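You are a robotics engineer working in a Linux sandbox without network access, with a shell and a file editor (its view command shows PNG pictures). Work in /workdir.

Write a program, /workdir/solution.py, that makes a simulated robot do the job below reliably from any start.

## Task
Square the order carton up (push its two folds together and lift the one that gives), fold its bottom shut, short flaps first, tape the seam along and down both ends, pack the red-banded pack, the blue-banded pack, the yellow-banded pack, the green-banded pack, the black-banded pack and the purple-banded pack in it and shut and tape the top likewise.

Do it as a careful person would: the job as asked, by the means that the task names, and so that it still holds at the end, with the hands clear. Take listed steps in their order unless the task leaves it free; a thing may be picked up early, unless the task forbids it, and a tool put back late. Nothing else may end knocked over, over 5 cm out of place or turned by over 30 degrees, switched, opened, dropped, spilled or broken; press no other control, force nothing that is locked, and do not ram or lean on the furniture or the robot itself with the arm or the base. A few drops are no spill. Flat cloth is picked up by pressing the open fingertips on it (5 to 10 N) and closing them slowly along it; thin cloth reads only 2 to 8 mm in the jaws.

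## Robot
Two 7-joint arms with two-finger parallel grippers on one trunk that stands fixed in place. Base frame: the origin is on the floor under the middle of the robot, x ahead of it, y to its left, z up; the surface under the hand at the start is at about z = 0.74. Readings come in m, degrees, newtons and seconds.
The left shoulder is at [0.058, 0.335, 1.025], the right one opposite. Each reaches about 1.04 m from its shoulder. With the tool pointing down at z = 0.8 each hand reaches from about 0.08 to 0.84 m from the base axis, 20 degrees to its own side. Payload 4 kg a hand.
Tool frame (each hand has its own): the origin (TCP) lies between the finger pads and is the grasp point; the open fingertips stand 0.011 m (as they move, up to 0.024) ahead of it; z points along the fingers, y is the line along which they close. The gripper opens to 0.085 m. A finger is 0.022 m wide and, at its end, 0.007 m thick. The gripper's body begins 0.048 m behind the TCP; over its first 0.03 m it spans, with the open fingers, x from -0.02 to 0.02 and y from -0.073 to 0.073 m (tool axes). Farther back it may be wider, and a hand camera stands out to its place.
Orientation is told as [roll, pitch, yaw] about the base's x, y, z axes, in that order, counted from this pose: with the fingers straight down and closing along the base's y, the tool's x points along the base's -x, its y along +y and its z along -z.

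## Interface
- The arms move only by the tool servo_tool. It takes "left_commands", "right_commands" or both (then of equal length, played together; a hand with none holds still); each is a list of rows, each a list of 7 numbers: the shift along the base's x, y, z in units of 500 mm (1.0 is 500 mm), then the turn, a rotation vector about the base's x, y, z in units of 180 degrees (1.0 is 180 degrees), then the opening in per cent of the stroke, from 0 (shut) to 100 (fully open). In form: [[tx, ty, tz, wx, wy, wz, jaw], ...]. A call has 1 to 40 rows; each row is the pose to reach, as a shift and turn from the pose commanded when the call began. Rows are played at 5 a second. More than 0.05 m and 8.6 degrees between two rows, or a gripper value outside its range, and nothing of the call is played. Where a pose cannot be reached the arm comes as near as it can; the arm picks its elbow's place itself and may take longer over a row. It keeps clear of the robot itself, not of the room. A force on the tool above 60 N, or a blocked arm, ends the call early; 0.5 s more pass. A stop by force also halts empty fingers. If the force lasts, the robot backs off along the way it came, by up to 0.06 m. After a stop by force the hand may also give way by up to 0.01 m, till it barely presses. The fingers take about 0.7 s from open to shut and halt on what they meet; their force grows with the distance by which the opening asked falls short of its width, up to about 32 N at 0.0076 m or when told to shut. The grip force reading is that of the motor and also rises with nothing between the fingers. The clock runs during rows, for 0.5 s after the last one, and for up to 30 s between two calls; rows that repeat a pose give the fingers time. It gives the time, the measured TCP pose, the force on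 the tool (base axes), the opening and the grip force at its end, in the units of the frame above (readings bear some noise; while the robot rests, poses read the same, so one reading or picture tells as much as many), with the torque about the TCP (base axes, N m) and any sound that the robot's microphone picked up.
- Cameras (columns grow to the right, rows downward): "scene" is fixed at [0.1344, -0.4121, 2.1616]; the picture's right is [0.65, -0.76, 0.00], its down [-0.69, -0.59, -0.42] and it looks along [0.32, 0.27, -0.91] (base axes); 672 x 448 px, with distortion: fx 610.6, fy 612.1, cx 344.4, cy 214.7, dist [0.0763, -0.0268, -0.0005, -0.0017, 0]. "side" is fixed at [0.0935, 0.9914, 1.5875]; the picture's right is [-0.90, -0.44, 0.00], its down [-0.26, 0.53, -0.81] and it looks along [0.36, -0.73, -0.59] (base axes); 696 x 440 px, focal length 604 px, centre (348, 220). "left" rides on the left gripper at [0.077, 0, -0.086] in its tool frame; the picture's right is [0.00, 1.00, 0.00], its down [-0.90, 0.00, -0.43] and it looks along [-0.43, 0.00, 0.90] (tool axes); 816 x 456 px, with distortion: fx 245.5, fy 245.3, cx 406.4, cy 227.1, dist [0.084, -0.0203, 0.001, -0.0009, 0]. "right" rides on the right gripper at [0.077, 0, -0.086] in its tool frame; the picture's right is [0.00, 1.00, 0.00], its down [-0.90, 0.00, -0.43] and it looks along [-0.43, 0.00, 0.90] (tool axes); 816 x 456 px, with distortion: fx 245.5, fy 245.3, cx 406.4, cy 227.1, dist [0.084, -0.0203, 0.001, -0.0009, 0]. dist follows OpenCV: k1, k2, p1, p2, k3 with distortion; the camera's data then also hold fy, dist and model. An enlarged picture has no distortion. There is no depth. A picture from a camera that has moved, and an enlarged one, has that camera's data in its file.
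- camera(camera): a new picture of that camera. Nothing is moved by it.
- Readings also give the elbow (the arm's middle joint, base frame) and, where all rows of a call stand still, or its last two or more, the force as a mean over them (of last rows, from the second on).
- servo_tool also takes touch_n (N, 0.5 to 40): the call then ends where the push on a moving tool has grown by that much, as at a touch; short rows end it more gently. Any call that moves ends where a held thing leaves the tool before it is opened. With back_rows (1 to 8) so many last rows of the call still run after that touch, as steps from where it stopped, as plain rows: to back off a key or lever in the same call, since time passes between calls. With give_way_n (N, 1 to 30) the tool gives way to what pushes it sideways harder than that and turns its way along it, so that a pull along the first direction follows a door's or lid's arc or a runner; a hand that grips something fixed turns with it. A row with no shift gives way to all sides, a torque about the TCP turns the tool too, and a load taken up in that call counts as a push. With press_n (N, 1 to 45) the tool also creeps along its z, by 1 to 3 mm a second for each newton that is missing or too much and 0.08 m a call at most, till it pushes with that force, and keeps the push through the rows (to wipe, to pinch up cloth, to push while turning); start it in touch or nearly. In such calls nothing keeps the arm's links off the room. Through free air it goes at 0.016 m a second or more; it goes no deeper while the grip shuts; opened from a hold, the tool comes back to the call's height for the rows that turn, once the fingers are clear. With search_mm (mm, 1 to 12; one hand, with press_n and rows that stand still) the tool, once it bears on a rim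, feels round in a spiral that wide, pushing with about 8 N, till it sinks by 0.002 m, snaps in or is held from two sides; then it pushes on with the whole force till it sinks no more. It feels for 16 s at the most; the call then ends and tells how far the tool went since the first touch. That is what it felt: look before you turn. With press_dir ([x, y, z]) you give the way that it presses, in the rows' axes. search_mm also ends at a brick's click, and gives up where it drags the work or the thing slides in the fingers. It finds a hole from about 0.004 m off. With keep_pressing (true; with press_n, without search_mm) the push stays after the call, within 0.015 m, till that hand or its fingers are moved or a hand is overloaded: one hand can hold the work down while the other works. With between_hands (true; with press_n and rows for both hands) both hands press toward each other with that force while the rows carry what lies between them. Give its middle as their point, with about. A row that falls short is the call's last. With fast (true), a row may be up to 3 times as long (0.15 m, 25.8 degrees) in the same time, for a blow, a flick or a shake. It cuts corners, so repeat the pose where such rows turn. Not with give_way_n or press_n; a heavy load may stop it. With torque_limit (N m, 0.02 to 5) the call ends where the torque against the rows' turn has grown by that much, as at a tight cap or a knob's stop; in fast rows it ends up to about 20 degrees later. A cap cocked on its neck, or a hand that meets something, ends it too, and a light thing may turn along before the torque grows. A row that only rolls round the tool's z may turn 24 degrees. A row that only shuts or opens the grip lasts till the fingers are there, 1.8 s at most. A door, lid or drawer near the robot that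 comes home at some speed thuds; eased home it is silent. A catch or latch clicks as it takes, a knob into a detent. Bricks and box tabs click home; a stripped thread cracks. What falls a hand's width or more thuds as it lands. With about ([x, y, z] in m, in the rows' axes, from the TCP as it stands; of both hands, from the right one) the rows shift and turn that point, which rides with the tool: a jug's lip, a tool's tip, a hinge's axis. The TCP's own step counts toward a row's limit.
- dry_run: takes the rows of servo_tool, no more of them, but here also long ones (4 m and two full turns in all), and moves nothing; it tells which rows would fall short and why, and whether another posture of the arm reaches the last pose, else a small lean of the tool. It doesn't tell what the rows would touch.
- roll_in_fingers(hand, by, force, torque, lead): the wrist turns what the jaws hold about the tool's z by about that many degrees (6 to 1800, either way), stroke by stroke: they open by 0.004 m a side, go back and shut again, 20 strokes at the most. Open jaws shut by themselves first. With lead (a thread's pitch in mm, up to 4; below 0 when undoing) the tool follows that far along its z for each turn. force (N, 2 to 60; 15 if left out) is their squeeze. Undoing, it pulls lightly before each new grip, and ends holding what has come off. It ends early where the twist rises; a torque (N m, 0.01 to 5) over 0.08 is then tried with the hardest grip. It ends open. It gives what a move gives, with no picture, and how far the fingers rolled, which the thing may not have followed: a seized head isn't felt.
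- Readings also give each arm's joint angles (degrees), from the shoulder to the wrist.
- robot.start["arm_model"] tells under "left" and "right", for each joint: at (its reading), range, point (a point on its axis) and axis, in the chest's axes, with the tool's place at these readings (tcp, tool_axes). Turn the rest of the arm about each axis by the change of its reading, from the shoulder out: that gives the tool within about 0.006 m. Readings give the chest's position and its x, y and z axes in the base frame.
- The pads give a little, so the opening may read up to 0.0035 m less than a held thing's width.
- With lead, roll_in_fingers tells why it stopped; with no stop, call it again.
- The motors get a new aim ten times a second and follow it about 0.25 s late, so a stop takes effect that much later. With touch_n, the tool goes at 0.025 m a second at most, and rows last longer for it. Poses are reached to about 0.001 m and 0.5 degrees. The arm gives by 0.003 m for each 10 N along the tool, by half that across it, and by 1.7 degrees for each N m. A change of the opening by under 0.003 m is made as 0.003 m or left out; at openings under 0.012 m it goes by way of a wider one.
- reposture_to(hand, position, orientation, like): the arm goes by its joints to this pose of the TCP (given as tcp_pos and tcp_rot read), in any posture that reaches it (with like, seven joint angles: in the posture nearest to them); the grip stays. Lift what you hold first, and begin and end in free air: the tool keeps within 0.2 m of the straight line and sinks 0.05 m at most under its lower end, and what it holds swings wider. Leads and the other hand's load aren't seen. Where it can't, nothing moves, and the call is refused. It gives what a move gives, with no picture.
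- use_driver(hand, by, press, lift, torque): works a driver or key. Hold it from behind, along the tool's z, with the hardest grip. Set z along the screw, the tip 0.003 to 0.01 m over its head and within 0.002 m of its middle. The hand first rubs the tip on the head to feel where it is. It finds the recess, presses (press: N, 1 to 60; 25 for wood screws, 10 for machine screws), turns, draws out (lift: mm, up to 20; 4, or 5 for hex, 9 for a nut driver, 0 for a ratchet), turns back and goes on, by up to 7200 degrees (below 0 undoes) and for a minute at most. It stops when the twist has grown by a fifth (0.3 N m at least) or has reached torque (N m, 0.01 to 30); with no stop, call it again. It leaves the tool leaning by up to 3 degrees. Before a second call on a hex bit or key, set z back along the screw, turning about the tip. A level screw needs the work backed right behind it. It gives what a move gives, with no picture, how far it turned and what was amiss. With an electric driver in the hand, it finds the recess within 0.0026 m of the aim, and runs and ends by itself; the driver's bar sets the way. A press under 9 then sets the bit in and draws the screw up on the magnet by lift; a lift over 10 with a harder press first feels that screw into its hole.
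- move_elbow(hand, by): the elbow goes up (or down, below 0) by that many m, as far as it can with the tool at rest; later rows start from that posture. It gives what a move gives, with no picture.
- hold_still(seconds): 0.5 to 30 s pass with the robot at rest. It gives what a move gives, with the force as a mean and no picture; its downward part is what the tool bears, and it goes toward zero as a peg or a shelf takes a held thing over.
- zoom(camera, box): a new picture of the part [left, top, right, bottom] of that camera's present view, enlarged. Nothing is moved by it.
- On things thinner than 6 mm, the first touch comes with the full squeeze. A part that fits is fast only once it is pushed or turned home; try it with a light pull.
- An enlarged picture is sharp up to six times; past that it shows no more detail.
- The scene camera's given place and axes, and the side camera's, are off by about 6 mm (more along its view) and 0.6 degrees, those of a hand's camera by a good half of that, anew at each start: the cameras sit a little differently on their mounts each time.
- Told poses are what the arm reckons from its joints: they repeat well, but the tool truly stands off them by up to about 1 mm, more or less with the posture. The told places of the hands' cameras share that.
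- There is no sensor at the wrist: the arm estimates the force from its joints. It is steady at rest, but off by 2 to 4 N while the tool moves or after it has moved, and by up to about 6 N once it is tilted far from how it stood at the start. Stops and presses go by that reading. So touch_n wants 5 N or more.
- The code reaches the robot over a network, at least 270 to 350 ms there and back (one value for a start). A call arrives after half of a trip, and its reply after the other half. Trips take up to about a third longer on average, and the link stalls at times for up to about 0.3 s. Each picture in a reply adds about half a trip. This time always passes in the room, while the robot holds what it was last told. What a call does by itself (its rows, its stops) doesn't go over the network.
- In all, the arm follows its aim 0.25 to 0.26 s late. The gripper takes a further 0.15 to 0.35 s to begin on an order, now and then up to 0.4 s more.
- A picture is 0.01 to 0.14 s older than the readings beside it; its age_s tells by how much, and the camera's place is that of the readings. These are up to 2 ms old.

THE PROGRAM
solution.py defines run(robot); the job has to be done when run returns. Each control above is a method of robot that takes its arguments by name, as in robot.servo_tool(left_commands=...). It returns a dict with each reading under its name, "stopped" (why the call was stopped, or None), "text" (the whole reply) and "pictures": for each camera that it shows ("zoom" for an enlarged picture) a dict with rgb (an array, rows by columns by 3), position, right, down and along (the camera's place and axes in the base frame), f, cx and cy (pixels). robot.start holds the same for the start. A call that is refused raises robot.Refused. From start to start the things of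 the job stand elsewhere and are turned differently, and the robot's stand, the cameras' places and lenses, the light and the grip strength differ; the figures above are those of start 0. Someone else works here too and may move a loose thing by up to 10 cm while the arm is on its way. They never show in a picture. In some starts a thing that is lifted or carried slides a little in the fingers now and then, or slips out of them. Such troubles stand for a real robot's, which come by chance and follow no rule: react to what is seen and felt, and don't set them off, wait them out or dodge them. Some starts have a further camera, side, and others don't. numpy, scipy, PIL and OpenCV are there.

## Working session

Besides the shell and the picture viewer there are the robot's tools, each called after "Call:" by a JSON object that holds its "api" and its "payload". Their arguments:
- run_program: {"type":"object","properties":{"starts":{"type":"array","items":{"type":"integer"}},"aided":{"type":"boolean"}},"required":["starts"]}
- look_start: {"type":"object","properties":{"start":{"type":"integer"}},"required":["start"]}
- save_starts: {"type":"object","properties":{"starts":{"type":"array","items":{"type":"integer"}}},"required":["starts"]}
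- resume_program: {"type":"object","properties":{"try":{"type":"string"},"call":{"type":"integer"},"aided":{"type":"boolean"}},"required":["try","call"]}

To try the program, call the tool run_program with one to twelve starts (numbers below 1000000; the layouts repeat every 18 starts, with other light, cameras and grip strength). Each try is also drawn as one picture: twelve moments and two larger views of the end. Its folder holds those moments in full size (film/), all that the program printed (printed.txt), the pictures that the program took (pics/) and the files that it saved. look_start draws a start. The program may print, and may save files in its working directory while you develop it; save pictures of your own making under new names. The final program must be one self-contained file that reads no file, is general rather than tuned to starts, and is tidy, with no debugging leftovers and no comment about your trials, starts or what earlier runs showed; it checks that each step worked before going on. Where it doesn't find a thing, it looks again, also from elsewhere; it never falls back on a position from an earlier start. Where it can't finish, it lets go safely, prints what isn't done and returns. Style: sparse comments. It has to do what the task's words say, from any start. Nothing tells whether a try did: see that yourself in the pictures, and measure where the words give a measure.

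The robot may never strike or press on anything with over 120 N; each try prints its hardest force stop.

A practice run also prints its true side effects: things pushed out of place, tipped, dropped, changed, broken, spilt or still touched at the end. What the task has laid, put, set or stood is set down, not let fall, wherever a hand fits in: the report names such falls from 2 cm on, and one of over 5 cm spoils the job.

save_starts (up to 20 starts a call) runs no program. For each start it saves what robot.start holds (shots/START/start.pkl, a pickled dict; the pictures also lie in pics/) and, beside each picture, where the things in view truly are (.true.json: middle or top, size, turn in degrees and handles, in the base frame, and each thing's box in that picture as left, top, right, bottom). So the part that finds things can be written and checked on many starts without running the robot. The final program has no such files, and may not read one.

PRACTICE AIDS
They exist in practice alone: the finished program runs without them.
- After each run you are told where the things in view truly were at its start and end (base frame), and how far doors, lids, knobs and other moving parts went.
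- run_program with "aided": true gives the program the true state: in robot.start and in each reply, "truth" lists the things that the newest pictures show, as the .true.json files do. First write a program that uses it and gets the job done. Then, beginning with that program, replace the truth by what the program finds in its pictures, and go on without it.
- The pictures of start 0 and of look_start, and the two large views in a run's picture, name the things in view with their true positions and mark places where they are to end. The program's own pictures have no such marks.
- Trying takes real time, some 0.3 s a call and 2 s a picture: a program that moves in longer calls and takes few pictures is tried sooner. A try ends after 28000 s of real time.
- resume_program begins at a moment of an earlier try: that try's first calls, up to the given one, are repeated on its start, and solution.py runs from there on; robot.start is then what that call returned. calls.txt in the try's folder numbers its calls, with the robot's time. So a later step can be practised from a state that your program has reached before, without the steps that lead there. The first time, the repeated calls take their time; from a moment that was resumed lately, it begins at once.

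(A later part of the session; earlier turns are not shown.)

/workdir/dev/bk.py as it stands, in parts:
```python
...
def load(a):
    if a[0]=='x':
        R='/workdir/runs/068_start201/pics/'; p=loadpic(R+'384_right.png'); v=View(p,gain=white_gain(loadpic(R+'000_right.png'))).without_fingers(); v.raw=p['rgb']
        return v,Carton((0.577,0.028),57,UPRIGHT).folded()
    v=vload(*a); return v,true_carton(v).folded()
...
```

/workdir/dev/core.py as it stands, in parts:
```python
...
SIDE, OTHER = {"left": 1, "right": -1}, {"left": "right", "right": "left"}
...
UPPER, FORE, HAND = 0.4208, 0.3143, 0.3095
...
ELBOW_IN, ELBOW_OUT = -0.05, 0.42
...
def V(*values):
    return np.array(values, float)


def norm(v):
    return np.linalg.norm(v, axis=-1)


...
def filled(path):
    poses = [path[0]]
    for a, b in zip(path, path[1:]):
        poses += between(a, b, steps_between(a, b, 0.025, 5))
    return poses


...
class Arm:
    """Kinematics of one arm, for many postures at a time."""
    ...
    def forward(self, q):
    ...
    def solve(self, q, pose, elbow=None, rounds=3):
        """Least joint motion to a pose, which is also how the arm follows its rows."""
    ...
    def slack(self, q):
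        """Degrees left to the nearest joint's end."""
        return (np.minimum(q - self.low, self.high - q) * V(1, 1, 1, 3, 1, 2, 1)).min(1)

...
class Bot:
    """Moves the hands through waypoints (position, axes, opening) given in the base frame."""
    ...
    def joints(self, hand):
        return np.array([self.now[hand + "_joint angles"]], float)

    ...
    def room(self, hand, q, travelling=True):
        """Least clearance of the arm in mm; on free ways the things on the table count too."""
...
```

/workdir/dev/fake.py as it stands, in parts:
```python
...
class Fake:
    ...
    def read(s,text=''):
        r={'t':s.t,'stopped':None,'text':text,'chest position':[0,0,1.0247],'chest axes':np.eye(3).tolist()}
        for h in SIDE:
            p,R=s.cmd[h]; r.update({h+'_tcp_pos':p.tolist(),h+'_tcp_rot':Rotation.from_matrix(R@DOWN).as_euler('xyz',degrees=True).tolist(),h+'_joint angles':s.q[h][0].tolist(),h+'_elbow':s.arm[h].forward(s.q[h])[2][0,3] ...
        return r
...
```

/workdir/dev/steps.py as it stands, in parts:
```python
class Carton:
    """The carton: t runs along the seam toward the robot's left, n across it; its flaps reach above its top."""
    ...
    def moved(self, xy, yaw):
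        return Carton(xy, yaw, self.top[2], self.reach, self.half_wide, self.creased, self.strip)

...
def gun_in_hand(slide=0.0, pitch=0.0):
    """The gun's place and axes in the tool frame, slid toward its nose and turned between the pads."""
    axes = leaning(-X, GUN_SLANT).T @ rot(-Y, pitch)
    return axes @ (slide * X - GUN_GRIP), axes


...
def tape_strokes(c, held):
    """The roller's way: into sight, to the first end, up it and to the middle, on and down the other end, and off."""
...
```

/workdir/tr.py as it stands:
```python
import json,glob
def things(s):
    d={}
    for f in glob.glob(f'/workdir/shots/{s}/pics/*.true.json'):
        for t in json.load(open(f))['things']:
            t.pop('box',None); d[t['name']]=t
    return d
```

```bash
cd /workdir && sed -n '1,33p;140,560p' dev/core.py
```

```text
"""Squares a carton, tapes its bottom, packs it and tapes its top."""
from collections import namedtuple
from contextlib import suppress
from copy import copy
from functools import partial

import cv2
import numpy as np
from scipy.optimize import least_squares
from scipy.spatial.transform import Rotation

X, Y, Z = np.eye(3)
DOWN = np.diag([-1.0, 1.0, -1.0])
SIDE, OTHER = {"left": 1, "right": -1}, {"left": "right", "right": "left"}
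TABLE = 0.74

# Arm: upper arm, forearm, wrist to TCP; the mast stands behind the chest.
UPPER, FORE, HAND = 0.4208, 0.3143, 0.3095
MAST = np.array([-0.06, 0.0])
PAD = 0.011
ELBOW_IN, ELBOW_OUT = -0.05, 0.42
# Degrees a row; a joint that has to go faster makes the arm swing its elbow.
JOINT_STEP = 7
HAND_BALLS = np.array([(0, 0, -0.23, 0.05), (0.02, 0, -0.16, 0.07), (0.077, 0, -0.086, 0.025),
                       (0, 0, -0.08, 0.07), (0, 0.035, 0, 0.025), (0, -0.035, 0, 0.025)])

Plan = namedtuple("Plan", "q margin cost acts")


class Trouble(Exception):
    pass


class Arm:
    """Kinematics of one arm, for many postures at a time."""

    def __init__(self, model, chest, axes):
        self.zero = V(*model["at"])
        self.low, self.high = np.array(model["range"]).T
        self.points = np.array(model["point"]) @ axes + chest
        self.axes = unit(np.array(model["axis"]) @ axes)
        self.tcp = V(*model["tcp"]) @ axes + chest
        self.tool = (np.array(model["tool_axes"]) @ axes).T

    def forward(self, q):
        R, t = np.tile(np.eye(3), (len(q), 1, 1)), np.zeros((len(q), 3))
        points, axes = [], []
        for point, axis, angle in zip(self.points, self.axes, (q - self.zero).T):
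            points.append(R @ point + t)
            axes.append(R @ axis)
            s, c = sincos(angle[:, None, None])
            K = np.cross(np.eye(3), axis)
            R = R @ (np.eye(3) + s * K + (1 - c) * (K @ K))
            t = points[-1] - R @ point
        return R @ self.tcp + t, R @ self.tool, np.stack(points, 1), np.stack(axes, 1)

    def solve(self, q, pose, elbow=None, rounds=3):
        """Least joint motion to a pose, which is also how the arm follows its rows."""
        for _ in range(rounds):
            p, R, points, axes = self.forward(q)
            J = [np.cross(axes, p[:, None] - points), 0.3 * axes]
            e = [pose[0] - p, 0.3 * rotvec(pose[1] @ R.transpose(0, 2, 1))]
            if elbow is not None:
                J.append(0.1 * np.cross(axes, points[:, 3:4] - points) * (np.arange(7) < 3)[:, None])
                e.append(0.1 * (elbow - points[:, 3]))
            J, e = np.concatenate(J, 2), np.concatenate(e, 1)
            dq = np.linalg.solve(J @ J.transpose(0, 2, 1) + 2e-5 * np.eye(7), J @ e[..., None])[..., 0]
            q = q + np.degrees(dq * np.minimum(1, 0.3 / (abs(dq).max(1, keepdims=True) + 1e-9)))
        return q, norm(e[:, :6])

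    def postures(self, pose):
        shoulder = self.points[1]
        line = pose[0] - HAND * pose[1][:, 2] - shoulder
        along = (UPPER ** 2 - FORE ** 2 + line @ line) / (2 * norm(line))
        u = unit(line)
        up = unit(Z - u * u[2])
        s, c = sincos(np.arange(-80, 81, 10)[:, None])
        elbows = shoulder + along * u + np.sqrt(max(UPPER ** 2 - along ** 2, 1e-6)) * (c * up + s * np.cross(up, u))
        q = self.solve(np.tile(self.zero, (len(s), 1)), pose, elbows, 40)[0]
        q = np.where(wrap(q[:, 1:2]) > 0, q, q * V(1, -1, 1, 1, 1, 1, 1) + V(180, 0, 180, 0, 0, 0, 0))
        q = np.where(wrap(q[:, 5:6]) > 0, q, q * V(1, 1, 1, 1, 1, -1, 1) + V(0, 0, 0, 0, 180, 0, 180))
        return wrap(self.solve(q, pose, rounds=4)[0])

    def drawn_in(self, pose, most=0.69):
        """The pose, shifted level toward the shoulder as far as the arm needs."""
        line = pose[0] - HAND * pose[1][:, 2] - self.points[1]
        excess = norm(line[:2]) - np.sqrt(most ** 2 - line[2] ** 2)
        return shifted(pose, -max(excess, 0) * unit(line * V(1, 1, 0)))

    def slack(self, q):
        """Degrees left to the nearest joint's end."""
        return (np.minimum(q - self.low, self.high - q) * V(1, 1, 1, 3, 1, 2, 1)).min(1)

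    def bend(self, q):
        """Degrees from a straight shoulder or wrist, where the arm's way cannot be foreseen."""
        return 1 + abs(q[:, [1, 5]]).min(1)

    def balls(self, q, load):
        """Middles and radii of balls that cover the arm, the hand and its load."""
        p, R, points, _ = self.forward(q)
        links = [points[:, i] + f * (points[:, i + 2] - points[:, i]) for i in (1, 3) for f in (0.25, 0.5, 0.75, 1)]
        tool = V(*HAND_BALLS, *load)
        middles = np.concatenate([np.stack(links, 1), p[:, None] + tool[:, :3] @ R.transpose(0, 2, 1)], 1)
        return middles, np.r_[np.full(len(links), 0.05), tool[:, 3]]


class Bot:
    """Moves the hands through waypoints (position, axes, opening) given in the base frame."""

    def __init__(self, robot):
        self.robot = robot
        self.now = start = robot.start
        chest, axes = V(*start["chest position"]), np.array(start["chest axes"])
        self.arm = {h: Arm(start["arm_model"][h], chest, axes) for h in SIDE}
        self.aim = {h: (*self.pose(h), 100.0) for h in SIDE}
        self.load = {h: [] for h in SIDE}
        self.way_back = {}
        self.wall = -np.inf
        self.elbow_out = dict.fromkeys(SIDE, ELBOW_IN)
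        self.things = []

    def pose(self, hand):
        R = Rotation.from_euler("xyz", self.now[hand + "_tcp_rot"], degrees=True).as_matrix()
        return V(*self.now[hand + "_tcp_pos"]), R @ DOWN

    def joints(self, hand):
        return np.array([self.now[hand + "_joint angles"]], float)

    def force(self, hand):
        return V(*self.now[hand + "_ft_force"])

    def squeeze(self, line):
        return (self.force("left") - self.force("right")) @ line * np.sign(line[1]) / 2

    def width(self, hand):
        return self.now[hand + "_gripper_width"]

    def move(self, speed=0.2, turn=40, hold=0, touch=None, **paths):
        """Plays the hands' waypoints together; returns whether a touch ended them."""
        paths = {h: p if isinstance(p, list) else [p] for h, p in paths.items()}
        last, rows, q = dict(self.aim), {h: [] for h in SIDE}, {h: self.joints(h) for h in paths}
        for i in range(max(map(len, paths.values()))):
            goal = {h: paths[h][i] if i < len(paths.get(h, ())) else last[h] for h in SIDE}
            count, haste = max(steps_between(last[h], goal[h], speed / 5, turn / 5) for h in SIDE), 1
            for h in paths:
                for pose in between(last[h], goal[h], count):
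                    before, q[h] = q[h], self.arm[h].solve(q[h], pose)[0]
                    haste = np.clip(abs(q[h] - before).max() / JOINT_STEP, haste, 4)
            for h in SIDE:
                rows[h] += between(last[h], goal[h], int(np.ceil(count * haste)))
            last = goal
        rows = {h: r + r[-1:] * hold for h, r in rows.items()}
        hands, stops = list(paths), 0
        while rows["left"]:
            done = self.play({h: rows[h][:40] for h in hands}, touch)
            rows = {h: r[done:] for h, r in rows.items()}
            stopped = self.now["stopped"]
            self.check_loads()
            if stopped and "as much as was asked" in stopped:
                return True
            if stopped:
                stops += 1
                if "left the tool" not in stopped or stops > 6:
                    raise Trouble(stopped.split(";")[0])
                hands = list(SIDE)
                count = max(steps_between(self.aim[h], rows[h][0], speed / 5, turn / 5) for h in SIDE)
                rows = {h: between(self.aim[h], r[0], count) + r[1:] for h, r in rows.items()}
        return False

    def play(self, rows, touch):
        """One call; returns how many rows were played."""
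        commands = {"touch_n": touch} if touch else {}
        for h, poses in rows.items():
            p0, R0, _ = self.aim[h]
            commands[h + "_commands"] = [np.r_[(p - p0) / 0.5, rotvec(R @ R0.T) / np.pi, jaw].tolist()
                                         for p, R, jaw in poses]
        self.now = self.robot.servo_tool(**commands)
        text, stopped = self.now["text"], self.now["stopped"]
        done = len(poses)
        if stopped:
            words = stopped.split()
            done = int(words[3].strip(":,")) - 1 if words[:3] == ["stopped", "in", "row"] else done - 1
        for h, poses in rows.items():
            self.aim[h] = poses[min(done, len(poses) - 1)]
        if stopped or "hand out of reach" in text:
            self.aim = {h: (*self.pose(h), self.aim[h][2]) for h in SIDE}
        if not stopped and "hand out of reach" in text:
            raise Trouble("a pose is out of reach")
        return done

    def check_loads(self):
        for h in SIDE:
            if self.load[h] and (h + " hand): the held thing left" in (self.now["stopped"] or "") or self.width(h) < 0.012):
                self.now = self.robot.hold_still(seconds=1)
                if self.width(h) < 0.012 or self.now[h + "_gripper_force"] < 3:
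                    self.load[h] = []
                    raise Trouble("the %s hand lost its load" % h)

    def shift(self, speed=0.2, hold=0, **by):
        self.move(speed, hold=hold, **{h: shifted(self.aim[h], d) for h, d in by.items()})

    def grip(self, hand, jaw):
        self.move(hold=2, **{hand: (*self.aim[hand][:2], jaw)})

    def room(self, hand, q, travelling=True):
        """Least clearance of the arm in mm; on free ways the things on the table count too."""
        middles, radii = self.arm[hand].balls(q, self.load[hand])
        elbow = 0.25 * np.minimum(SIDE[hand] * middles[:, 3:4, 1] - self.elbow_out[hand], middles[:, 3:4, 2] - TABLE - 0.3) + radii
        gaps = [middles[..., 1] - self.wall, np.minimum(norm(middles[..., :2] - MAST) - 0.06, elbow)]
        if travelling:
            other = OTHER[hand]
            theirs, their_radii = self.arm[other].balls(self.joints(other), self.load[other])
            gaps.append((norm(middles[:, :, None] - theirs[0]) - their_radii).min(2) - 0.01)
            gaps.append(middles[..., 2] - TABLE - 0.06)
            gaps += [thing.distance(middles) for thing in self.things]
        return 1000 * (np.array(gaps) - radii).min(2)

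    def margin(self, hand, q, allowance):
        room = self.room(hand, q, False) if allowance is None else self.room(hand, q) + allowance
        return np.minimum(self.arm[hand].slack(q), room.min(0))

    def foresee(self, hand, q, path, allowance=None):
        """Worst margin (degrees or mm) along a path for each posture, and the postures at its end."""
        arm, margins = self.arm[hand], []
        for pose in filled(path):
            after, miss = arm.solve(q, pose)
            margins += [self.margin(hand, after, allowance), 40 - abs(after - q).max(1), 50 - 2e4 * miss, arm.bend(after)]
            q = after
        return np.min(margins, 0), q

    def swung(self, hand, plans, goals, allowance):
        """The plans, carried on by the joints straight to each of these postures."""
        more = []
        for plan in plans:
            ways = np.linspace(plan.q + 0 * goals, goals, 21).reshape(-1, 7)
            tcp = self.arm[hand].forward(ways)[0].reshape(21, -1, 3)
            stray = norm(tcp - np.linspace(tcp[0], tcp[-1], 21)).max(0)
            sink = np.minimum(tcp[0, :, 2], tcp[-1, :, 2]) - tcp[..., 2].min(0)
            room = self.margin(hand, ways, allowance).reshape(21, -1).min(0)
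            margins = np.min([room, 1000 * (0.19 - stray), 1000 * (0.05 - sink)], 0)
            more += [Plan(q, min(m, plan.margin), plan.cost + 2 + 0.01 * norm(q - plan.q), plan.acts + [(self.swing, q)])
                     for q, m in zip(goals, margins) if m > 0]
        return thinned(more)

    def elbowed(self, hand, plans, pose, allowance):
        """The plans, and each followed by raising or lowering the elbow, which stays on its side of the top."""
        arm, more = self.arm[hand], list(plans)
        for step in (8, -8) if plans else ():
            q = np.array([p.q for p in plans])
            margins = np.array([p.margin for p in plans])
            shoulder, elbow, wrist = arm.forward(q)[2][:, 1::2].transpose(1, 0, 2)
            across = unit(np.cross(wrist - shoulder, Z))
            aside = ((elbow - shoulder) * across).sum(1)
            for k in range(1, 11):
                place = shoulder + Rotation.from_rotvec(unit(wrist - shoulder) * np.radians(step * k)).apply(elbow - shoulder)
                q = arm.solve(arm.solve(q, pose, place)[0], pose, rounds=1)[0]
                sure = np.minimum(abs(aside), ((place - shoulder) * across).sum(1) * np.sign(aside)) > 0.015
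                margins = np.where(sure, np.min([margins, self.margin(hand, q, allowance), arm.bend(q)], 0), -1)
                more += [Plan(q[i], margins[i], p.cost + 1 + 0.1 * k, p.acts + [(self.elbow_to, place[i, 2])])
                         for i, p in enumerate(plans) if margins[i] > 0]
        return thinned(more)

    def followed(self, hand, plans, path, allowance=None, acts=(), cost=0):
        """The plans that can go on along a path."""
        if not plans:
            return []
        margins, ends = self.foresee(hand, np.array([p.q for p in plans]), path, allowance)
        return [Plan(q, min(m, p.margin), p.cost + cost, p.acts + list(acts))
                for p, m, q in zip(plans, margins, ends) if m > 0]

    def travelled(self, hand, plans, start, goal, effort, allowance=None):
        """The plans, carried on through free air; more effort brings in the elbow and longer ways."""
        ways = free_ways(start, goal, SIDE[hand])[:1 if effort < 2 else 2 if allowance is None else None]
        if effort >= 2:
            plans = self.elbowed(hand, plans, start, allowance)
        plans = thinned([p for i, way in enumerate(ways)
                         for p in self.followed(hand, plans, [start] + way, allowance, [(self.glide, way)], 0.3 * i)])
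        return self.elbowed(hand, plans, goal, allowance) if effort else plans

    def onward(self, hand, plans, paths, effort):
        """The plans from which all the paths can be run, with the margin that is left for that."""
        plans = self.followed(hand, plans, paths[0], acts=[None])
        for before, path in zip(paths, paths[1:]):
            plans = self.followed(hand, self.travelled(hand, plans, before[-1], path[0], effort + 1), path)
        return [p._replace(acts=p.acts[:p.acts.index(None)]) for p in plans]

    def plans(self, hand, paths, goals, effort, allowance):
        """Ways to the first path; efforts 3 to 5 swing by the joints at the goal, at the start or all the way."""
        plans, start = self.present(hand), self.aim[hand]
        if effort >= 4:
            plans = self.swung(hand, plans, self.arm[hand].postures(start) if effort == 4 else goals, allowance)
        if effort < 5:
            plans = self.travelled(hand, plans, start, paths[0][0], effort, allowance)
        if effort == 3:
            plans = self.swung(hand, sorted(plans, key=merit)[-3:], goals, allowance)
        return self.onward(hand, plans, paths, effort)

    def present(self, hand):
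        return [Plan(self.joints(hand)[0], 99, 0, [])]

    def reach(self, hand, *paths, detour=True):
        """Goes through free air to the first path's start, in a posture that suits all the paths."""
        paths = [p if isinstance(p, list) else [p] for p in paths]
        goals = self.arm[hand].postures(paths[0][0])
        efforts, failed = (0, 1, 2, 3, 4) if self.load[hand] else (0, 1, 2, 5, 3, 4), []
        for _ in range(9):
            ends = np.minimum(self.room(hand, self.joints(hand)), self.room(hand, goals).max(1, keepdims=True))
            allowance, found = np.maximum(0, 16 - ends), []
            for effort in efforts:
                if effort not in failed and not any(p.margin > 9 and awkwardness(p.q) < 3 for p, _ in found):
                    found += [(p, effort) for p in self.plans(hand, paths, goals, effort, allowance)]
            if detour and not self.load[hand] and not any(p.margin > 5 and awkwardness(p.q) < 5 for p, _ in found):
                self.park(hand)
                detour, failed = False, []
                continue
            if not found:
                break
            best, effort = max(found, key=lambda f: merit(f[0]))
            before = self.joints(hand)
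            if not self.carry_out(hand, best.acts, allowance):
                if abs(self.joints(hand) - before).max() < 2:
                    failed.append(effort)
                continue
            if best.acts[-1][0] != self.glide:
                self.move(**{hand: paths[0][0]})
            if any(p.margin > min(7, best.margin / 2) for p in self.onward(hand, self.present(hand), paths, effort)):
                return
        raise Trouble("the %s arm finds no clear way" % hand)

    def comfort(self, hand, *paths):
        """The margin with which the paths can be run from the best posture."""
        plans = [Plan(q, 99, 0, []) for q in self.arm[hand].postures(paths[0][0])]
        return max([min(p.margin, 25) for p in self.onward(hand, plans, paths, 1)], default=0)

    def clearance(self, path):
        """Millimetres between the hand and the things on the table."""
        middles = np.array([p + HAND_BALLS[:, :3] @ R.T for p, R, _ in path])
        return 1000 * min([(thing.distance(middles) - HAND_BALLS[:, 3]).min() for thing in self.things], default=1)

    def easiest(self, hand, options):
        """The first of these paths that the arm runs with ease, or else the least cramped."""
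        margins = []
        for path in options:
            clearance = self.clearance(path)
            margins.append(min(clearance, self.comfort(hand, path)) if clearance > 0 else clearance)
            if margins[-1] > 15:
                break
        require(max(margins) > 0, "the %s hand has no room" % hand)
        return options[np.argmax(margins)]

    def park(self, hand):
        place = V(0.42, max(0.34 * SIDE[hand], self.wall + 0.22), 1.06)
        if norm(self.aim[hand][0] - place) > 0.005:
            self.reach(hand, (place, pointing(-Z, X), 100), detour=False)

    def rise(self, hand, height):
        p, R, jaw = self.aim[hand]
        jaw = jaw if self.load[hand] else max(jaw, 40)
        self.grip(hand, jaw)
        if self.now[hand + "_elbow"][1] < self.wall + 0.05:
            self.elbow_to(hand, self.now[hand + "_elbow"][2] + 0.05)
        self.move(0.1, **{hand: self.arm[hand].drawn_in((V(*p[:2], max(p[2] + 0.02, height)), R, jaw), 0.72)})

    def part(self):
        """Draws the higher hand aside where the arms have come too close to go on."""
        (left, left_radii), (right, right_radii) = (self.arm[h].balls(self.joints(h), []) for h in SIDE)
        lines = left[0][:, None] - right[0]
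        gaps = norm(lines) - left_radii[:, None] - right_radii
        if gaps.min() < 0.03:
            hand = max(SIDE, key=lambda h: self.aim[h][0][2])
            self.shift(0.1, **{hand: 0.06 * SIDE[hand] * unit(lines.reshape(-1, 3)[gaps.argmin()] * V(1, 1, 0))})

    def pick(self, hand, grasp, widths, load):
        """Goes down to a grasp with open jaws, which then have to shut to within the widths."""
        self.move(0.1, **{hand: shifted(grasp, 0.045 * unit(self.aim[hand][0] - grasp[0]))})
        require(not self.move(0.025, touch=15, **{hand: grasp}), "something is in the %s hand's way" % hand)
        self.grip(hand, 0)
        if not widths[0] < self.width(hand) < widths[1]:
            show(self, 'missed')
            self.grip(hand, grasp[2])
            raise Trouble("the %s hand missed its grasp" % hand)
        self.load[hand] = load

    def lay_back(self, hand):
        *way, rest, away = self.way_back[hand]
        self.reach(hand, way + [rest])
        self.move(0.1, **{hand: way + [shifted(rest, 0.025 * Z)]})
        self.set_down(hand, rest, away)

    def set_down(self, hand, rest, away):
        self.move(0.025, touch=15, **{hand: rest})
        self.load[hand] = []
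        self.grip(hand, away[2])
        self.move(0.15, **{hand: away})

    def ease(self, hand, path):
        """Moves the elbow, with the hand at rest, if the path needs it."""
        path = [self.aim[hand]] + path
        plans = self.followed(hand, self.elbowed(hand, self.present(hand), path[0], None), path)
        for act, what in max(plans or self.present(hand), key=merit).acts:
            act(hand, what)
            self.move(**{hand: path[0]})
        require(self.followed(hand, self.present(hand), path), "the %s arm cannot go on" % hand)

    def carry_out(self, hand, acts, allowance):
        """Stops short, and says so, where the arm stands too differently from the plan."""
        with suppress(self.robot.Refused):
            for act, what in acts:
                if act != self.glide:
                    act(hand, what)
                elif not self.glide(hand, what, allowance):
                    return False
            return True
        return False

    def glide(self, hand, way, allowance):
        """Goes bit by bit where a slightly different posture would not get through."""
        while way:
            postures = self.joints(hand) + np.outer((0, 10, -10), np.arange(7) == 2)
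            margins = self.foresee(hand, postures, [self.aim[hand]] + way, allowance)[0]
            if margins[0] <= 0:
                return False
            count = len(way) if margins.min() > -10 or len(filled([self.aim[hand]] + way)) < 10 else 2
            self.move(**{hand: way[:count]})
            way = way[count:]
        return True

    def elbow_to(self, hand, height):
        """A long way down begins with a short step, which keeps the elbow on its side."""
        if height < self.now[hand + "_elbow"][2] - 0.03:
            self.settle(hand, self.robot.move_elbow(hand=hand, by=-0.015))
        by = height - self.now[hand + "_elbow"][2]
        self.settle(hand, self.robot.move_elbow(hand=hand, by=float(by + np.copysign(0.004, by))))

    def swing(self, hand, q):
        p, R = self.arm[hand].forward(q[None])[:2]
        angles = Rotation.from_matrix(R[0] @ DOWN).as_euler("xyz", degrees=True)
        self.settle(hand, self.robot.reposture_to(hand=hand, position=p[0].tolist(),
                                                  orientation=angles.tolist(), like=q.tolist()))

    def settle(self, hand, reply):
        self.now = reply
        for h in SIDE if reply["stopped"] else [hand]:
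            self.aim[h] = (*self.pose(h), self.aim[h][2])
        self.check_loads()
        if reply["stopped"]:
            raise Trouble(reply["stopped"].split(";")[0])
```

```bash
cd /workdir && sed -n '/^def gun_in_hand/,/^def pack_grasp/p' dev/steps.py; sed -n '453,530p' dev/job.py; sed -n '345,362p' runs/076_start216/calls.txt | cut -c1-200; ls runs/076_start216 | head -30; cat dev/sh.py
```

```text
def gun_in_hand(slide=0.0, pitch=0.0):
    """The gun's place and axes in the tool frame, slid toward its nose and turned between the pads."""
    axes = leaning(-X, GUN_SLANT).T @ rot(-Y, pitch)
    return axes @ (slide * X - GUN_GRIP), axes


def locate_roller(view, tool):
    axes = tool[1] @ gun_in_hand()[1]
    view = view.within(tool[0] + axes @ (ROLLER * Y - GUN_GRIP * Z), axes @ rot(X, 90))
    return locate(view, roller_outline, 0 * X, (0.04, 0), range(-24, 25, 3), free=(1, 0, 0.6, 0))


def roller_at(c, held, along, height, lean, aside=0.0):
    """Waypoint that puts the roller over the seam, the handle leaning ahead."""
    s, co = sincos(lean)
    nose, back = -Z * co - c.t * s, Z * s - c.t * co
    R = np.column_stack([nose, back, np.cross(nose, back)]) @ held[1].T
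    return c.at(along, aside, height) - R @ (held[0] + held[1] @ ROLLER), R, 0


def tape_strokes(c, held):
    """The roller's way: into sight, to the first end, up it and to the middle, on and down the other end, and off."""
    end, top = HALF_LONG + SKIN + ROLLER_RADIUS, SKIN + ROLLER_RADIUS
    wall = end - 0.013
    strokes = ([(-0.05, 0.09, 0, 0.03), (0, 0.038, 15, 0.03)],
               [(-end - 0.025, 0.04, -3), (-end - 0.015, -TAB, -3), (-wall, -TAB, -3)],
               [(-wall, -0.002, -3), (-end + 0.012, top - 0.007, 3), (-end + 0.022, top - 0.006, 12), (0, top - 0.006, 15)],
               [(0.05, top - 0.006, 35), (end - 0.022, top - 0.007, 50), (end - 0.005, top - 0.008, 54),
                (end + 0.015, top - 0.01, 57), (end + 0.008, -0.013, 57), (wall, -0.013, 57), (wall, -TAB, 57)],
               [(0.15, -0.06, 48), (0.16, 0.06, 25), (0.02, 0.08, 5)])
    return [[roller_at(c, held, *w) for w in stroke] for stroke in strokes]


def taped(c, left, right):
    """Whether the tape shows on the seam and, from its own side, on each end."""
    end, down = HALF_LONG + SKIN, np.linspace(-0.016, -0.046, 11)
    for points, views in (([c.at(t, 0, SKIN) for t in np.linspace(-0.1, 0.1, 21)], (left, right)),
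                          ([c.at(end, 0, h) for h in down], [left]), ([c.at(-end, 0, h) for h in down], [right])):
        warmth = np.array([v.sample("warmth", np.array(points)[:, None] + V(-0.045, 0, 0.045)[:, None] * c.n) for v in views])
        if np.mean(np.fmax.reduce(warmth[..., 1] - warmth[..., ::2].mean(2)) > 0.18) < 0.85:
            return False
    return True


def astride(c, height, jaw=90):
    """The left hand over both long flaps."""
    return tips_at(c.at(0.088, 0, SKIN + height), leaning(c.t, 38, -c.t), jaw, -PAD)


def beside(c, height):
    """The left hand over the far flap, out of the gun's way."""
    return tips_at(c.at(0.06, 0.076, SKIN + height), leaning(unit(c.t + c.n), 32, c.n - c.t), 0, 0, -0.007)


# Packs: three lie along the seam on the floor, three across them.
FLOOR = TABLE + 0.006
PACK_IN_HAND, PACK_WIDTHS, FINGER_ROOM = V(0.0135, 0, 0), (0.04, 0.058), 0.04
PACK_BALLS = [(*(PACK_IN_HAND + x * X), 0.03) for x in (-0.06, 0, 0.06)]


def pack_grasp(middle, axis, jaw, tilt=0.0, up=0.0):
    def return_gun(self):
        gun = self.gun_stand and self.find_gun()
        if gun and (gun.skew or not same_pose(gun, self.gun_home, 0.025, 12)):
            require(same_pose(self.drag_gun(self.gun_home), self.gun_home, 0.03, 15), "the tape gun is not in its place")
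        for h in SIDE:
            self.bot.park(h)

    def withdraw(self):
        """Raises the hands, lays back what they hold and parks them."""
        bot, c = self.bot, self.carton
        height = c.top[2] + c.reach + 0.05 if c else TABLE + 0.2
        hands = sorted(SIDE, key=lambda h: not bot.load[h])
        for h in hands:
            for again in (False, True):
                with suppress(*self.faults):
                    if again:
                        bot.part()
                    bot.rise(h, height + max([ball[2] for ball in bot.load[h]], default=0) * 1.5)
                    break
        for h in hands:
            for _ in range(2):
                with suppress(*self.faults):
                    if bot.load[h]:
                        bot.lay_back(h)
            with suppress(*self.faults):
                if bot.load[h]:
                    p, R, _ = bot.aim[h]
                    bot.set_down(h, (V(*p[:2], TABLE), R, 0), (p, R, 100))
                bot.park(h)

    def attempt(self, step):
        for count in range(6):
            self.retrying = count
            try:
                step()
                return True
            except (*self.faults, ValueError, IndexError, cv2.error) as trouble:
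                print(trouble)
                show(self.bot, trouble)
                self.gun_handled = True
                self.withdraw()
            if any(self.bot.load.values()):
                break
        return False

    def steps(self):
        return [("look over the table", self.survey), ("square the carton", self.square), ("stand it bottom up", self.stand_up),
                ("line it up", self.line_up), ("fold the bottom", self.fold), ("tape the bottom", self.tape),
                ("tip it on its end", self.tip_on_end), ("stand it upright", self.stand_upright), ("line it up", self.line_up),
                *(("pack the %s-banded pack" % colour, partial(self.pack, slot)) for slot, colour in enumerate(PACKS)),
                ("line it up", self.line_up), ("fold the top", self.fold), ("tape the top", self.tape),
                ("put the tape gun back", self.return_gun)]


def run(robot):
    job = Job(robot)
    steps = job.steps()
    while steps and job.attempt(steps[0][1]):
        steps.pop(0)
    if len(steps) > 1 and job.attempt(job.return_gun):
        steps.pop()
    print("Not done: " + "; ".join(name for name, _ in steps) if steps else "Done.")
345 1039.1 s camera
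346 1043.7 s servo_tool
347 1046.3 s servo_tool
348 1050.8 s servo_tool
349 1054.6 s servo_tool
350 1055.1 s camera
351 1056.8 s servo_tool
352 1058.9 s servo_tool
353 1060.3 s servo_tool
354 1061.7 s servo_tool
355 1063.3 s servo_tool
356 1068.0 s reposture_to
357 1070.2 s move_elbow
358 1072.8 s move_elbow
359 1078.3 s servo_tool
360 1080.1 s hold_still
361 1086.8 s servo_tool
362 1088.3 s move_elbow
calls.txt
film
film.png
joints.json
log.txt
pics
printed.txt
solution.py
state1.txt
state10.txt
state11.txt
state12.txt
state13.txt
state14.txt
state15.txt
state16.txt
state17.txt
state2.txt
state3.txt
state4.txt
state5.txt
state6.txt
state7.txt
state8.txt
state9.txt
t350.json
t350.png
t394.json
t394.png
t421.json
for f in ('core','see','steps'): exec(compile(open(f'/workdir/dev/{f}.py').read(),f'/workdir/dev/{f}.py','exec'))
import pickle,sys,json,glob
sys.path.insert(0,'/workdir')
from tr import things
from PIL import Image
np.set_printoptions(precision=3,suppress=True,linewidth=200)
def shot(s): return pickle.load(open(f'/workdir/shots/{s}/start.pkl','rb'))
def tile(ims,cols,name='m'):
    ims=[np.nan_to_num(i).clip(0,255).astype(np.uint8) for i in ims]; ims=[np.dstack([i]*3) if i.ndim==2 else i for i in ims]
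    h=max(i.shape[0] for i in ims); w=max(i.shape[1] for i in ims); W=np.zeros((h*-(-len(ims)//cols),w*cols,3),np.uint8)
    for k,i in enumerate(ims): W[k//cols*h:k//cols*h+i.shape[0],k%cols*w:k%cols*w+i.shape[1]]=i
    Image.fromarray(W).save(f'/workdir/pics/{name}.png')
def loadpic(f):
    d=json.load(open(f[:-4]+'.json')); d['rgb']=np.array(Image.open(f).convert('RGB')); return d
def vload(run,n):
    f=glob.glob(f'/workdir/runs/{run}*')[0]+'/v%03d'%n; d=pickle.load(open(f+'.pkl','rb')); p=dict(d['pic']); p['rgb']=np.array(Image.open(f+'.png').convert('RGB'))
    v=View(p,d['fix'],d['gain']).without_fingers(d['jaw']); v.raw=p['rgb']; v.d=d; v.T=d['truth']
    v.c=None
    if d['carton']: v.c=Carton((0,0),0,0); vars(v.c).update(d['carton'])
    return v
def true_carton(v):
    g=v.T['order carton']; m=(V(*g['centre'])+v.T['order carton back wall']['centre'])/2
    return v.c.moved(m,v.c.yaw+wrap(g['yaw']+90-v.c.yaw,180))
def draw(im,v,P,col,r=1):
    for u in v.project(np.asarray(P).reshape(-1,3)):
        if np.isfinite(u).all(): cv2.circle(im,tuple(int(round(x)) for x in u),r,col,-1)
    return im
```

```bash
cd /workdir && cat dev/dbg.py | cut -c1-200 | head -120; python3 -c "
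import json
j=json.load(open('runs/076_start216/joints.json')); print(type(j), len(j)); print(str(j)[:600])"
```

```text
# ---- dev only
import json, sys
from PIL import Image
np.set_printoptions(precision=4, suppress=True, linewidth=200)
AM={'left': {'at': [-17.77, 29.33, -52.24, 82.73, 23.1, 79.15, 144.84], 'range': [[-175.0, 175.0], [-126.0, 126.0], [-175.0, 175.0], [2.0, 145.0], [-175.0, 175.0], [-117.0, 117.0], [-175.0, 175.0]], '
class Wrap:
    def __init__(s, robot):
        s.r=robot; s.truth={}; s.Refused=robot.Refused; s.n=0; s.log=[]; s.qq=None
        st=dict(robot.start); s.take(st)
        if 'left_tcp_pos' not in st: st.update(s.hold_still(seconds=0.5))
        s.resumed=st['t']>0.1
        if 'arm_model' not in st or s.resumed: st['arm_model']=AM
        s.start=st
    def take(s,r):
        for t in r.get('truth',[]) or []:
            k=t['name']; o=s.truth.get(k); s.truth[k]=t
            if o and ('pack' in k or 'gun' in k or k=='order carton') and norm(V(*o['centre'])-t['centre'])>0.012 and (t['centre'][2]<0.9 or k=='order carton'): log('    moved #%d'%(s.n+1),k[:8],t['ce
        for p in (r.get('pictures') or {}).values(): s.pic=p
        return r
    def __getattr__(s,k):
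        def f(**a):
            try: r=s.take(getattr(s.r,k)(**a)); s.n+=1
            except s.Refused as e: log('  refused',k,str(e)[:150]); raise
            if 'left_tcp_pos' in r:
                ex=[l[:130] for l in r['text'].split('\n') if not l.startswith(('t:','left_','right_','chest','truth','stops so','hardest','heard: rip')) and 'joints allow' not in l and l.strip()]
                if ex and k!='hold_still': log('  #%d %s'%(s.n,k[:5]),*[e.split('; the comm')[0] for e in ex])
                if k=='move_elbow': log('  elbow',a['hand'],round(a['by'],3),np.round(r[a['hand']+'_joint angles']).astype(int))
                if k=='reposture_to': log('  swing',a['hand'],np.round(r[a['hand']+'_joint angles']).astype(int),'off',int(abs(V(*a['like'])-r[a['hand']+'_joint angles']).max()))
                s.qq={h:r[h+'_joint angles'] for h in SIDE}
            s.log.append(s.qq); json.dump(s.log,open('joints.json','w'))
            return r
        return f
    def where(s):
        import traceback; f=traceback.extract_stack()[-3]; return '%s:%d'%(f.name,f.lineno)
def setup(robot):
    w=Wrap(robot)
    if 'left' not in w.start.get('pictures',{}) or 'right' not in w.start['pictures']: w.start['pictures']={h:{'rgb':np.full((2,2,3),200)} for h in SIDE}
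    j=Job(w); b=j.bot
    if w.resumed:
        b.aim={h:(*b.pose(h),min(100,b.width(h)/0.00085) if b.now[h+'_gripper_force']<8 else 0) for h in SIDE}
    return j
LOG=[]
def log(*a):
    LOG.append(' '.join(map(str,a))); open('log.txt','a').write(LOG[-1]+'\n')
def show(b,tag,hands=SIDE,view=None):
    if isinstance(tag,Exception):
        import traceback; log('TROUBLE',str(tag)[:200],' '.join('%s:%d'%(f.name,f.lineno) for f in traceback.extract_tb(tag.__traceback__)[1:5])); tag='at'; pic(b,'scene','t%03d'%(b.robot.n+1))
    if view: J.view(view)
    log(tag,'#%d'%b.robot.n,*[f"| {h[0]} {np.round(b.pose(h)[0]*1000).astype(int)} F{b.force(h)} w{b.width(h)*1000:.0f}" for h in hands])
def savepic(p,name):
    Image.fromarray(p['rgb']).save(name+'.png')
    json.dump({a:(b.tolist() if hasattr(b,'tolist') else b) for a,b in p.items() if a!='rgb'},open(name+'.json','w'))
def pic(b,cam,name): savepic(b.robot.camera(camera=cam)['pictures'][cam],name)
def zoom_at(b,cam,P,half,name):
    c=b.robot.camera(camera=cam)['pictures'][cam]; d=P-c['position']; z=d@c['along']; u=V(c['cx']+c['f']*(d@c['right'])/z,c['cy']+c['f']*(d@c['down'])/z); r=c['f']*half/z
    H,W=c['rgb'].shape[:2]
    savepic(b.robot.zoom(camera=cam,box=[int(v) for v in (max(0,u[0]-r*1.5),max(0,u[1]-r),min(W,u[0]+r*1.5),min(H,u[1]+r))])['pictures']['zoom'],name)
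def state(b,tag='',new=True):
    if new: return
    T=b.robot.truth; c=T.get('order carton',{})
    log('  C',tag,'#%d'%b.robot.n,T.get('order carton inside',{}).get('top'),c.get('yaw'),c.get('tilt'),' '.join(''.join(w[0] for w in k.split()[2:])+'=%.0f'%v['now'] for k,v in sorted(T.items()) if '
def why(b,hand,path):
    A=b.arm[hand]; q=A.postures(path[0]); out=[]
    ms=[b.foresee(hand,q,path[:k])[0].max() for k in range(1,len(path)+1)]; bad=[k for k,m in enumerate(ms) if m<3]; out.append('bad %d/%d'%(bad[0],len(ms)) if bad else 'path %d'%ms[-1])
    if bad: return out[0]
    for way in free_ways(b.aim[hand],path[0],SIDE[hand])[:2]:
        q=b.joints(hand); w={}
        for i,pose in enumerate(filled([b.aim[hand]]+way)):
            q2,miss=A.solve(q,pose)
            for k,v in zip(['slack','jump','miss','wall','mast','other','table']+list('ABCDEFGHIJK'),[A.slack(q2)[0],40-abs(q2-q).max(),50-2e4*miss[0],*b.room(hand,q2)[:,0]]):
                if v<w.get(k,(10,))[0]: w[k]=(int(v),i)+((q2[0].round().astype(int).tolist(),) if k=='slack' else ())
            q=q2
        out.append('| %s of %d then %d'%(w,i,b.foresee(hand,q,path)[0][0]))
    return ' '.join(out)
_reach=Bot.reach
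def reach(b,hand,path,*a,**k):
    try: return _reach(b,hand,path,*a,**k)
    except Trouble as e:
        if str(e).endswith('no clear way'): raise Trouble('%s at %s: %s'%(e,b.robot.where(),why(b,hand,path if isinstance(path,list) else [path]))) from None
        raise
Bot.reach=reach
import pickle,base64
_view=Job.view
def view(j,hand):
    v=_view(j,hand); w=j.bot.robot; b=j.bot
    Image.fromarray(w.pic['rgb']).save('v%03d.png'%w.n)
    pickle.dump(dict(pic={k:x for k,x in w.pic.items() if k!='rgb'},hand=hand,fix=j.fix[hand],gain=j.gain[hand],jaw=b.width(hand)/0.00085,truth=w.truth,pose=b.pose(hand),carton=j.carton and vars(j.car
    if hand=='left' and b.load['right'] and 'red tape gun' in w.truth:
        p,R=b.pose('right'); g=w.truth['red tape gun']; log('   gun',(1000*R.T@(V(*g['handles'][0])-p)).round(),g['tilt'])
    if b.load[hand]:
        p,R=b.pose(hand)
        for k,t in w.truth.items():
            if 'pack' in k and norm(V(*t['centre'])-p)<0.06: log('   held #%d'%w.n,k[:5],(1000*R.T@(V(*t['centre'])-p)).round(),t['tilt'])
    return v
_locate=locate
def locate(view,outline,near,spread,*a,**k):
    f=_locate(view,outline,near,spread,*a,**k); T=W.truth if W else {}; fr=sys._getframe(1); who=fr.f_code.co_name; t=None
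    try:
        if who in('locate_loose','confirm'): nm=fr.f_locals['name']; who=who[0]+':'+nm.split()['pack' not in nm and 'flat' not in nm]
        else: nm=''
        if 'gun' in nm: g=T['red tape gun']; t=V(*g['handles'][0]),g['yaw'],360
        if 'pack' in nm: g=T[nm.replace(' ','-banded ')]; t=V(*g['centre']),g['yaw']-90,360
        if 'flat' in nm: g=T['order carton']; t=V(*g['centre'])+rot(Z,g['yaw'])@X*0.09,g['yaw']+90,180
        if who in('locate','hold_shut'): g=T['order carton']; t=(V(*g['centre'])+T['order carton back wall']['centre'])/2,g['yaw']+90,180
    except KeyError: pass
    if not any(x.name in('survey',) for x in __import__('traceback').extract_stack()):
        log('   see #%d'%W.n,who.replace('locate_',''),f.place[:2].round(3),'%.0f/%.1f (%d)'%(f.yaw,f.skew,100*f.score),*(('err',(1000*(f.place-t[0])[:2]).round(1),'%.1f'%wrap(f.yaw-t[1],t[2])) if t e
        if who in('hold_shut',) and T: state(W.bot,new=False)
    return f
W=None; STATE=None; STOP=99
def dump(j,i):
    d={k:(vars(v) if isinstance(v,Carton) else tuple(v) if isinstance(v,Fit) else {a:tuple(x) if isinstance(x,Fit) else x for a,x in v.items()} if isinstance(v,dict) else v) for k,v in vars(j).items()
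    open('state%d.txt'%i,'w').write(base64.b64encode(pickle.dumps((i,j.bot.robot.n,j.bot.wall,j.bot.robot.start['arm_model'],d),2)).decode())
def restore(j):
    i,j.bot.robot.n,j.bot.wall,am,d=pickle.loads(base64.b64decode(STATE))
    st=j.bot.now; j.bot.arm={h:Arm(am[h],V(*st['chest position']),np.array(st['chest axes'])) for h in SIDE}
    for k,v in d.items():
        if k=='carton' and v: c=Carton((0,0),0,0); vars(c).update(v); v=c
<class 'list'> 508
[None, None, {'left': [-14.1, 34.4, -58.0, 76.9, 28.8, 84.0, 137.9], 'right': [-12.9, 15.7, -46.1, 86.7, 11.3, 82.3, 146.4]}, {'left': [-19.1, 56.4, -98.3, 76.7, 58.2, 104.1, 115.8], 'right': [-12.9, 15.7, -46.1, 86.7, 11.3, 82.3, 146.4]}, {'left': [-34.9, 19.7, -43.6, 85.5, 0.9, 67.4, -94.6], 'right': [-12.9, 15.7, -46.0, 86.7, 11.3, 82.3, 146.4]}, {'left': [-34.9, 19.7, -43.6, 85.5, 0.9, 67.4, -94.6], 'right': [-12.9, 15.7, -46.0, 86.7, 11.3, 82.3, 146.4]}, {'left': [-30.5, 23.7, -56.8, 86.7, 32.6, 63.6, -30.7], 'right': [-12.9, 15.7, -46.0, 86.7, 11.3, 82.3, 146.4]}, {'left': [-30.5, 23.7, 
```

```bash
cd /workdir && cat > dev/e216.py <<'EOF'
exec(open('/workdir/dev/sh.py').read())
import base64
def mkbot(run,step):
    i,n,wall,am,d=pickle.loads(base64.b64decode(open(f'runs/{run}/state{step}.txt').read()))
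    b=Bot.__new__(Bot); b.arm={h:Arm(am[h],V(0,0,1.0247),np.eye(3)) for h in SIDE}
    b.wall=wall; b.load={h:[] for h in SIDE}; b.elbow_out=dict.fromkeys(SIDE,ELBOW_IN); b.things=[]; b.now={}; b.aim={}
    c=Carton((0,0),0,0); vars(c).update(d['carton'])
    return b,c,json.load(open(f'runs/{run}/joints.json'))
def setq(b,q):
    for h in SIDE:
        b.now[h+'_joint angles']=q[h]; p,R=b.arm[h].forward(np.array([q[h]]))[:2]; b.aim[h]=(p[0],R[0],0)
if __name__=='__main__':
    b,c,J=mkbot('076_start216',17)
    for n in range(340,352): print(n+1,J[n]['right'])
    setq(b,J[348]); print(b.aim['right'][0],b.wall,c.top,c.yaw)
    c=c.moved(V(0.583,0.028),57)
    sight,onto,first,second,off=tape_strokes(c,gun_in_hand(0.008,-7))
    print(first[-1][0])
    A=b.arm['right']; q=b.joints('right')
    for pose in filled([b.aim['right']]+second+off):
        q2,miss=A.solve(q,pose); print(pose[0],q2[0].round(),A.slack(q2).round(),miss.round(4),b.room('right',q2,False)[:,0].round(), (norm(pose[0]-HAND*pose[1][:,2]-A.points[1])).round(3)); q=q2
EOF
python3 dev/e216.py
```

```text
341 [34.2, 29.5, 31.5, 66.9, -55.2, 62.0, 63.1]
342 [7.6, 29.0, -16.5, 65.9, -24.4, 50.5, 47.4]
343 [7.9, 28.8, -16.3, 66.1, -23.9, 50.3, 47.4]
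344 [26.0, 18.6, -9.7, 91.7, -10.2, 23.0, 37.9]
345 [26.0, 18.6, -9.7, 91.7, -10.2, 23.0, 37.9]
346 [-0.2, 44.0, -17.9, 62.9, -22.6, 50.3, 57.3]
347 [1.0, 40.5, -18.2, 69.5, -22.4, 44.9, 57.4]
348 [11.0, 26.0, -14.0, 80.0, -13.8, 36.7, 48.8]
349 [29.0, 17.2, -6.6, 93.3, -2.5, 27.4, 30.1]
350 [29.0, 17.2, -6.6, 93.3, -2.5, 27.4, 30.1]
351 [29.0, 17.2, -6.6, 93.3, -2.5, 27.4, 30.1]
352 [28.9, 14.8, -6.7, 76.7, -2.4, 47.4, 29.0]
[0.567 0.036 1.089] -0.6519999999999999 [0.585 0.029 0.878] 57.1
[0.565 0.037 1.086]
[0.567 0.036 1.089] [29. 17. -7. 93. -3. 27. 30.] [109.] [0.] [282.  81.] 0.513
[0.547 0.049 1.084] [39. 16. -0. 97.  7. 24. 20.] [110.] [0.] [286.  78.] 0.497
[0.527 0.062 1.08 ] [ 51.  15.   8. 100.  18.  22.   7.] [111.] [0.] [290.  75.] 0.485
[0.507 0.075 1.076] [ 64.  15.  17. 102.  31.  22.  -6.] [111.] [0.] [294.  71.] 0.474
[0.487 0.088 1.071] [ 75.  16.  25. 104.  42.  23. -19.] [100.] [0.] [299.  67.] 0.466
[0.467 0.101 1.067] [ 85.  18.  31. 105.  50.  25. -30.] [90.] [0.] [304.  62.] 0.462
[0.45  0.112 1.061] [ 91.  20.  34. 106.  56.  27. -37.] [84.] [0.] [308.  59.] 0.458
[0.434 0.122 1.055] [ 96.  22.  36. 107.  60.  30. -43.] [79.] [0.] [313.  55.] 0.456
[0.418 0.133 1.049] [101.  24.  37. 107.  63.  32. -47.] [74.] [0.] [317.  51.] 0.456
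[0.401 0.144 1.043] [104.  27.  37. 106.  65.  35. -50.] [71.] [0.] [321.  30.] 0.459
[0.385 0.154 1.037] [107.  30.  37. 105.  65.  38. -52.] [68.] [0.] [325.   7.] 0.463
[0.374 0.162 1.032] [109.  32.  37. 105.  65.  40. -53.] [66.] [0.] [328.  -9.] 0.466
[0.362 0.169 1.027] [110.  34.  37. 104.  65.  42. -54.] [65.] [0.] [330. -25.] 0.471
[0.351 0.176 1.022] [112.  36.  37. 103.  65.  44. -55.] [63.] [0.] [332. -38.] 0.476
[0.339 0.184 1.017] [113.  38.  36. 101.  64.  46. -55.] [62.] [0.] [335. -52.] 0.482
[0.345 0.18  1.   ] [113.  40.  37. 103.  66.  44. -58.] [62.] [0.] [337. -55.] 0.474
[0.363 0.169 1.   ] [112.  39.  38. 105.  68.  41. -60.] [63.] [0.] [337. -45.] 0.464
[0.363 0.169 0.983] [112.  41.  39. 106.  69.  40. -63.] [63.] [0.] [339. -52.] 0.46
[0.363 0.169 0.966] [112.  43.  39. 107.  71.  39. -66.] [63.] [0.] [342. -58.] 0.457
[0.363 0.169 0.949] [112.  46.  39. 107.  72.  37. -69.] [63.] [0.] [345. -63.] 0.455
[0.357 0.173 0.962] [111.  42.  38. 107.  69.  37. -66.] [64.] [0.] [340. -49.] 0.457
[0.351 0.177 0.975] [109.  38.  36. 106.  66.  36. -62.] [66.] [0.] [335. -33.] 0.461
[0.358 0.172 0.997] [107.  33.  35. 106.  63.  36. -58.] [68.] [0.] [329.  -7.] 0.462
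[0.365 0.167 1.02 ] [104.  28.  33. 105.  60.  36. -52.] [71.] [0.] [322.  19.] 0.465
[0.373 0.162 1.042] [101.  24.  31. 104.  56.  36. -46.] [74.] [0.] [316.  42.] 0.471
[0.38  0.157 1.064] [ 97.  20.  29. 102.  51.  36. -39.] [78.] [0.] [310.  58.] 0.479
[0.387 0.153 1.087] [ 93.  17.  26.  99.  45.  37. -32.] [82.] [0.] [304.  63.] 0.489
[0.395 0.148 1.109] [ 89.  15.  24.  97.  39.  38. -25.] [86.] [0.] [299.  68.] 0.502
[0.402 0.143 1.132] [ 85.  13.  22.  94.  31.  40. -17.] [90.] [0.] [295.  71.] 0.516
[0.422 0.13  1.135] [ 80.  12.  21.  93.  26.  38. -10.] [95.] [0.] [293.  73.] 0.516
[0.441 0.118 1.138] [74. 11. 20. 93. 19. 37. -3.] [101.] [0.] [291.  75.] 0.519
[0.461 0.105 1.141] [68. 11. 19. 92. 12. 37.  5.] [107.] [0.] [289.  76.] 0.523
[0.48  0.092 1.144] [62. 11. 17. 90.  4. 37. 14.] [113.] [0.] [288.  77.] 0.529
[0.5   0.08  1.147] [57. 12. 16. 88. -3. 39. 21.] [114.] [0.] [288.  77.] 0.537
[0.519 0.067 1.15 ] [ 51.  13.  15.  86. -10.  41.  29.] [113.] [0.] [287.  77.] 0.546
[0.539 0.054 1.153] [ 46.  14.  14.  84. -16.  44.  35.] [112.] [0.] [287.  77.] 0.558
[0.558 0.042 1.156] [ 41.  16.  13.  80. -21.  47.  39.] [110.] [0.] [287.  77.] 0.57
[0.578 0.029 1.159] [ 36.  18.  13.  77. -26.  51.  43.] [108.] [0.] [287.  76.] 0.584
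```

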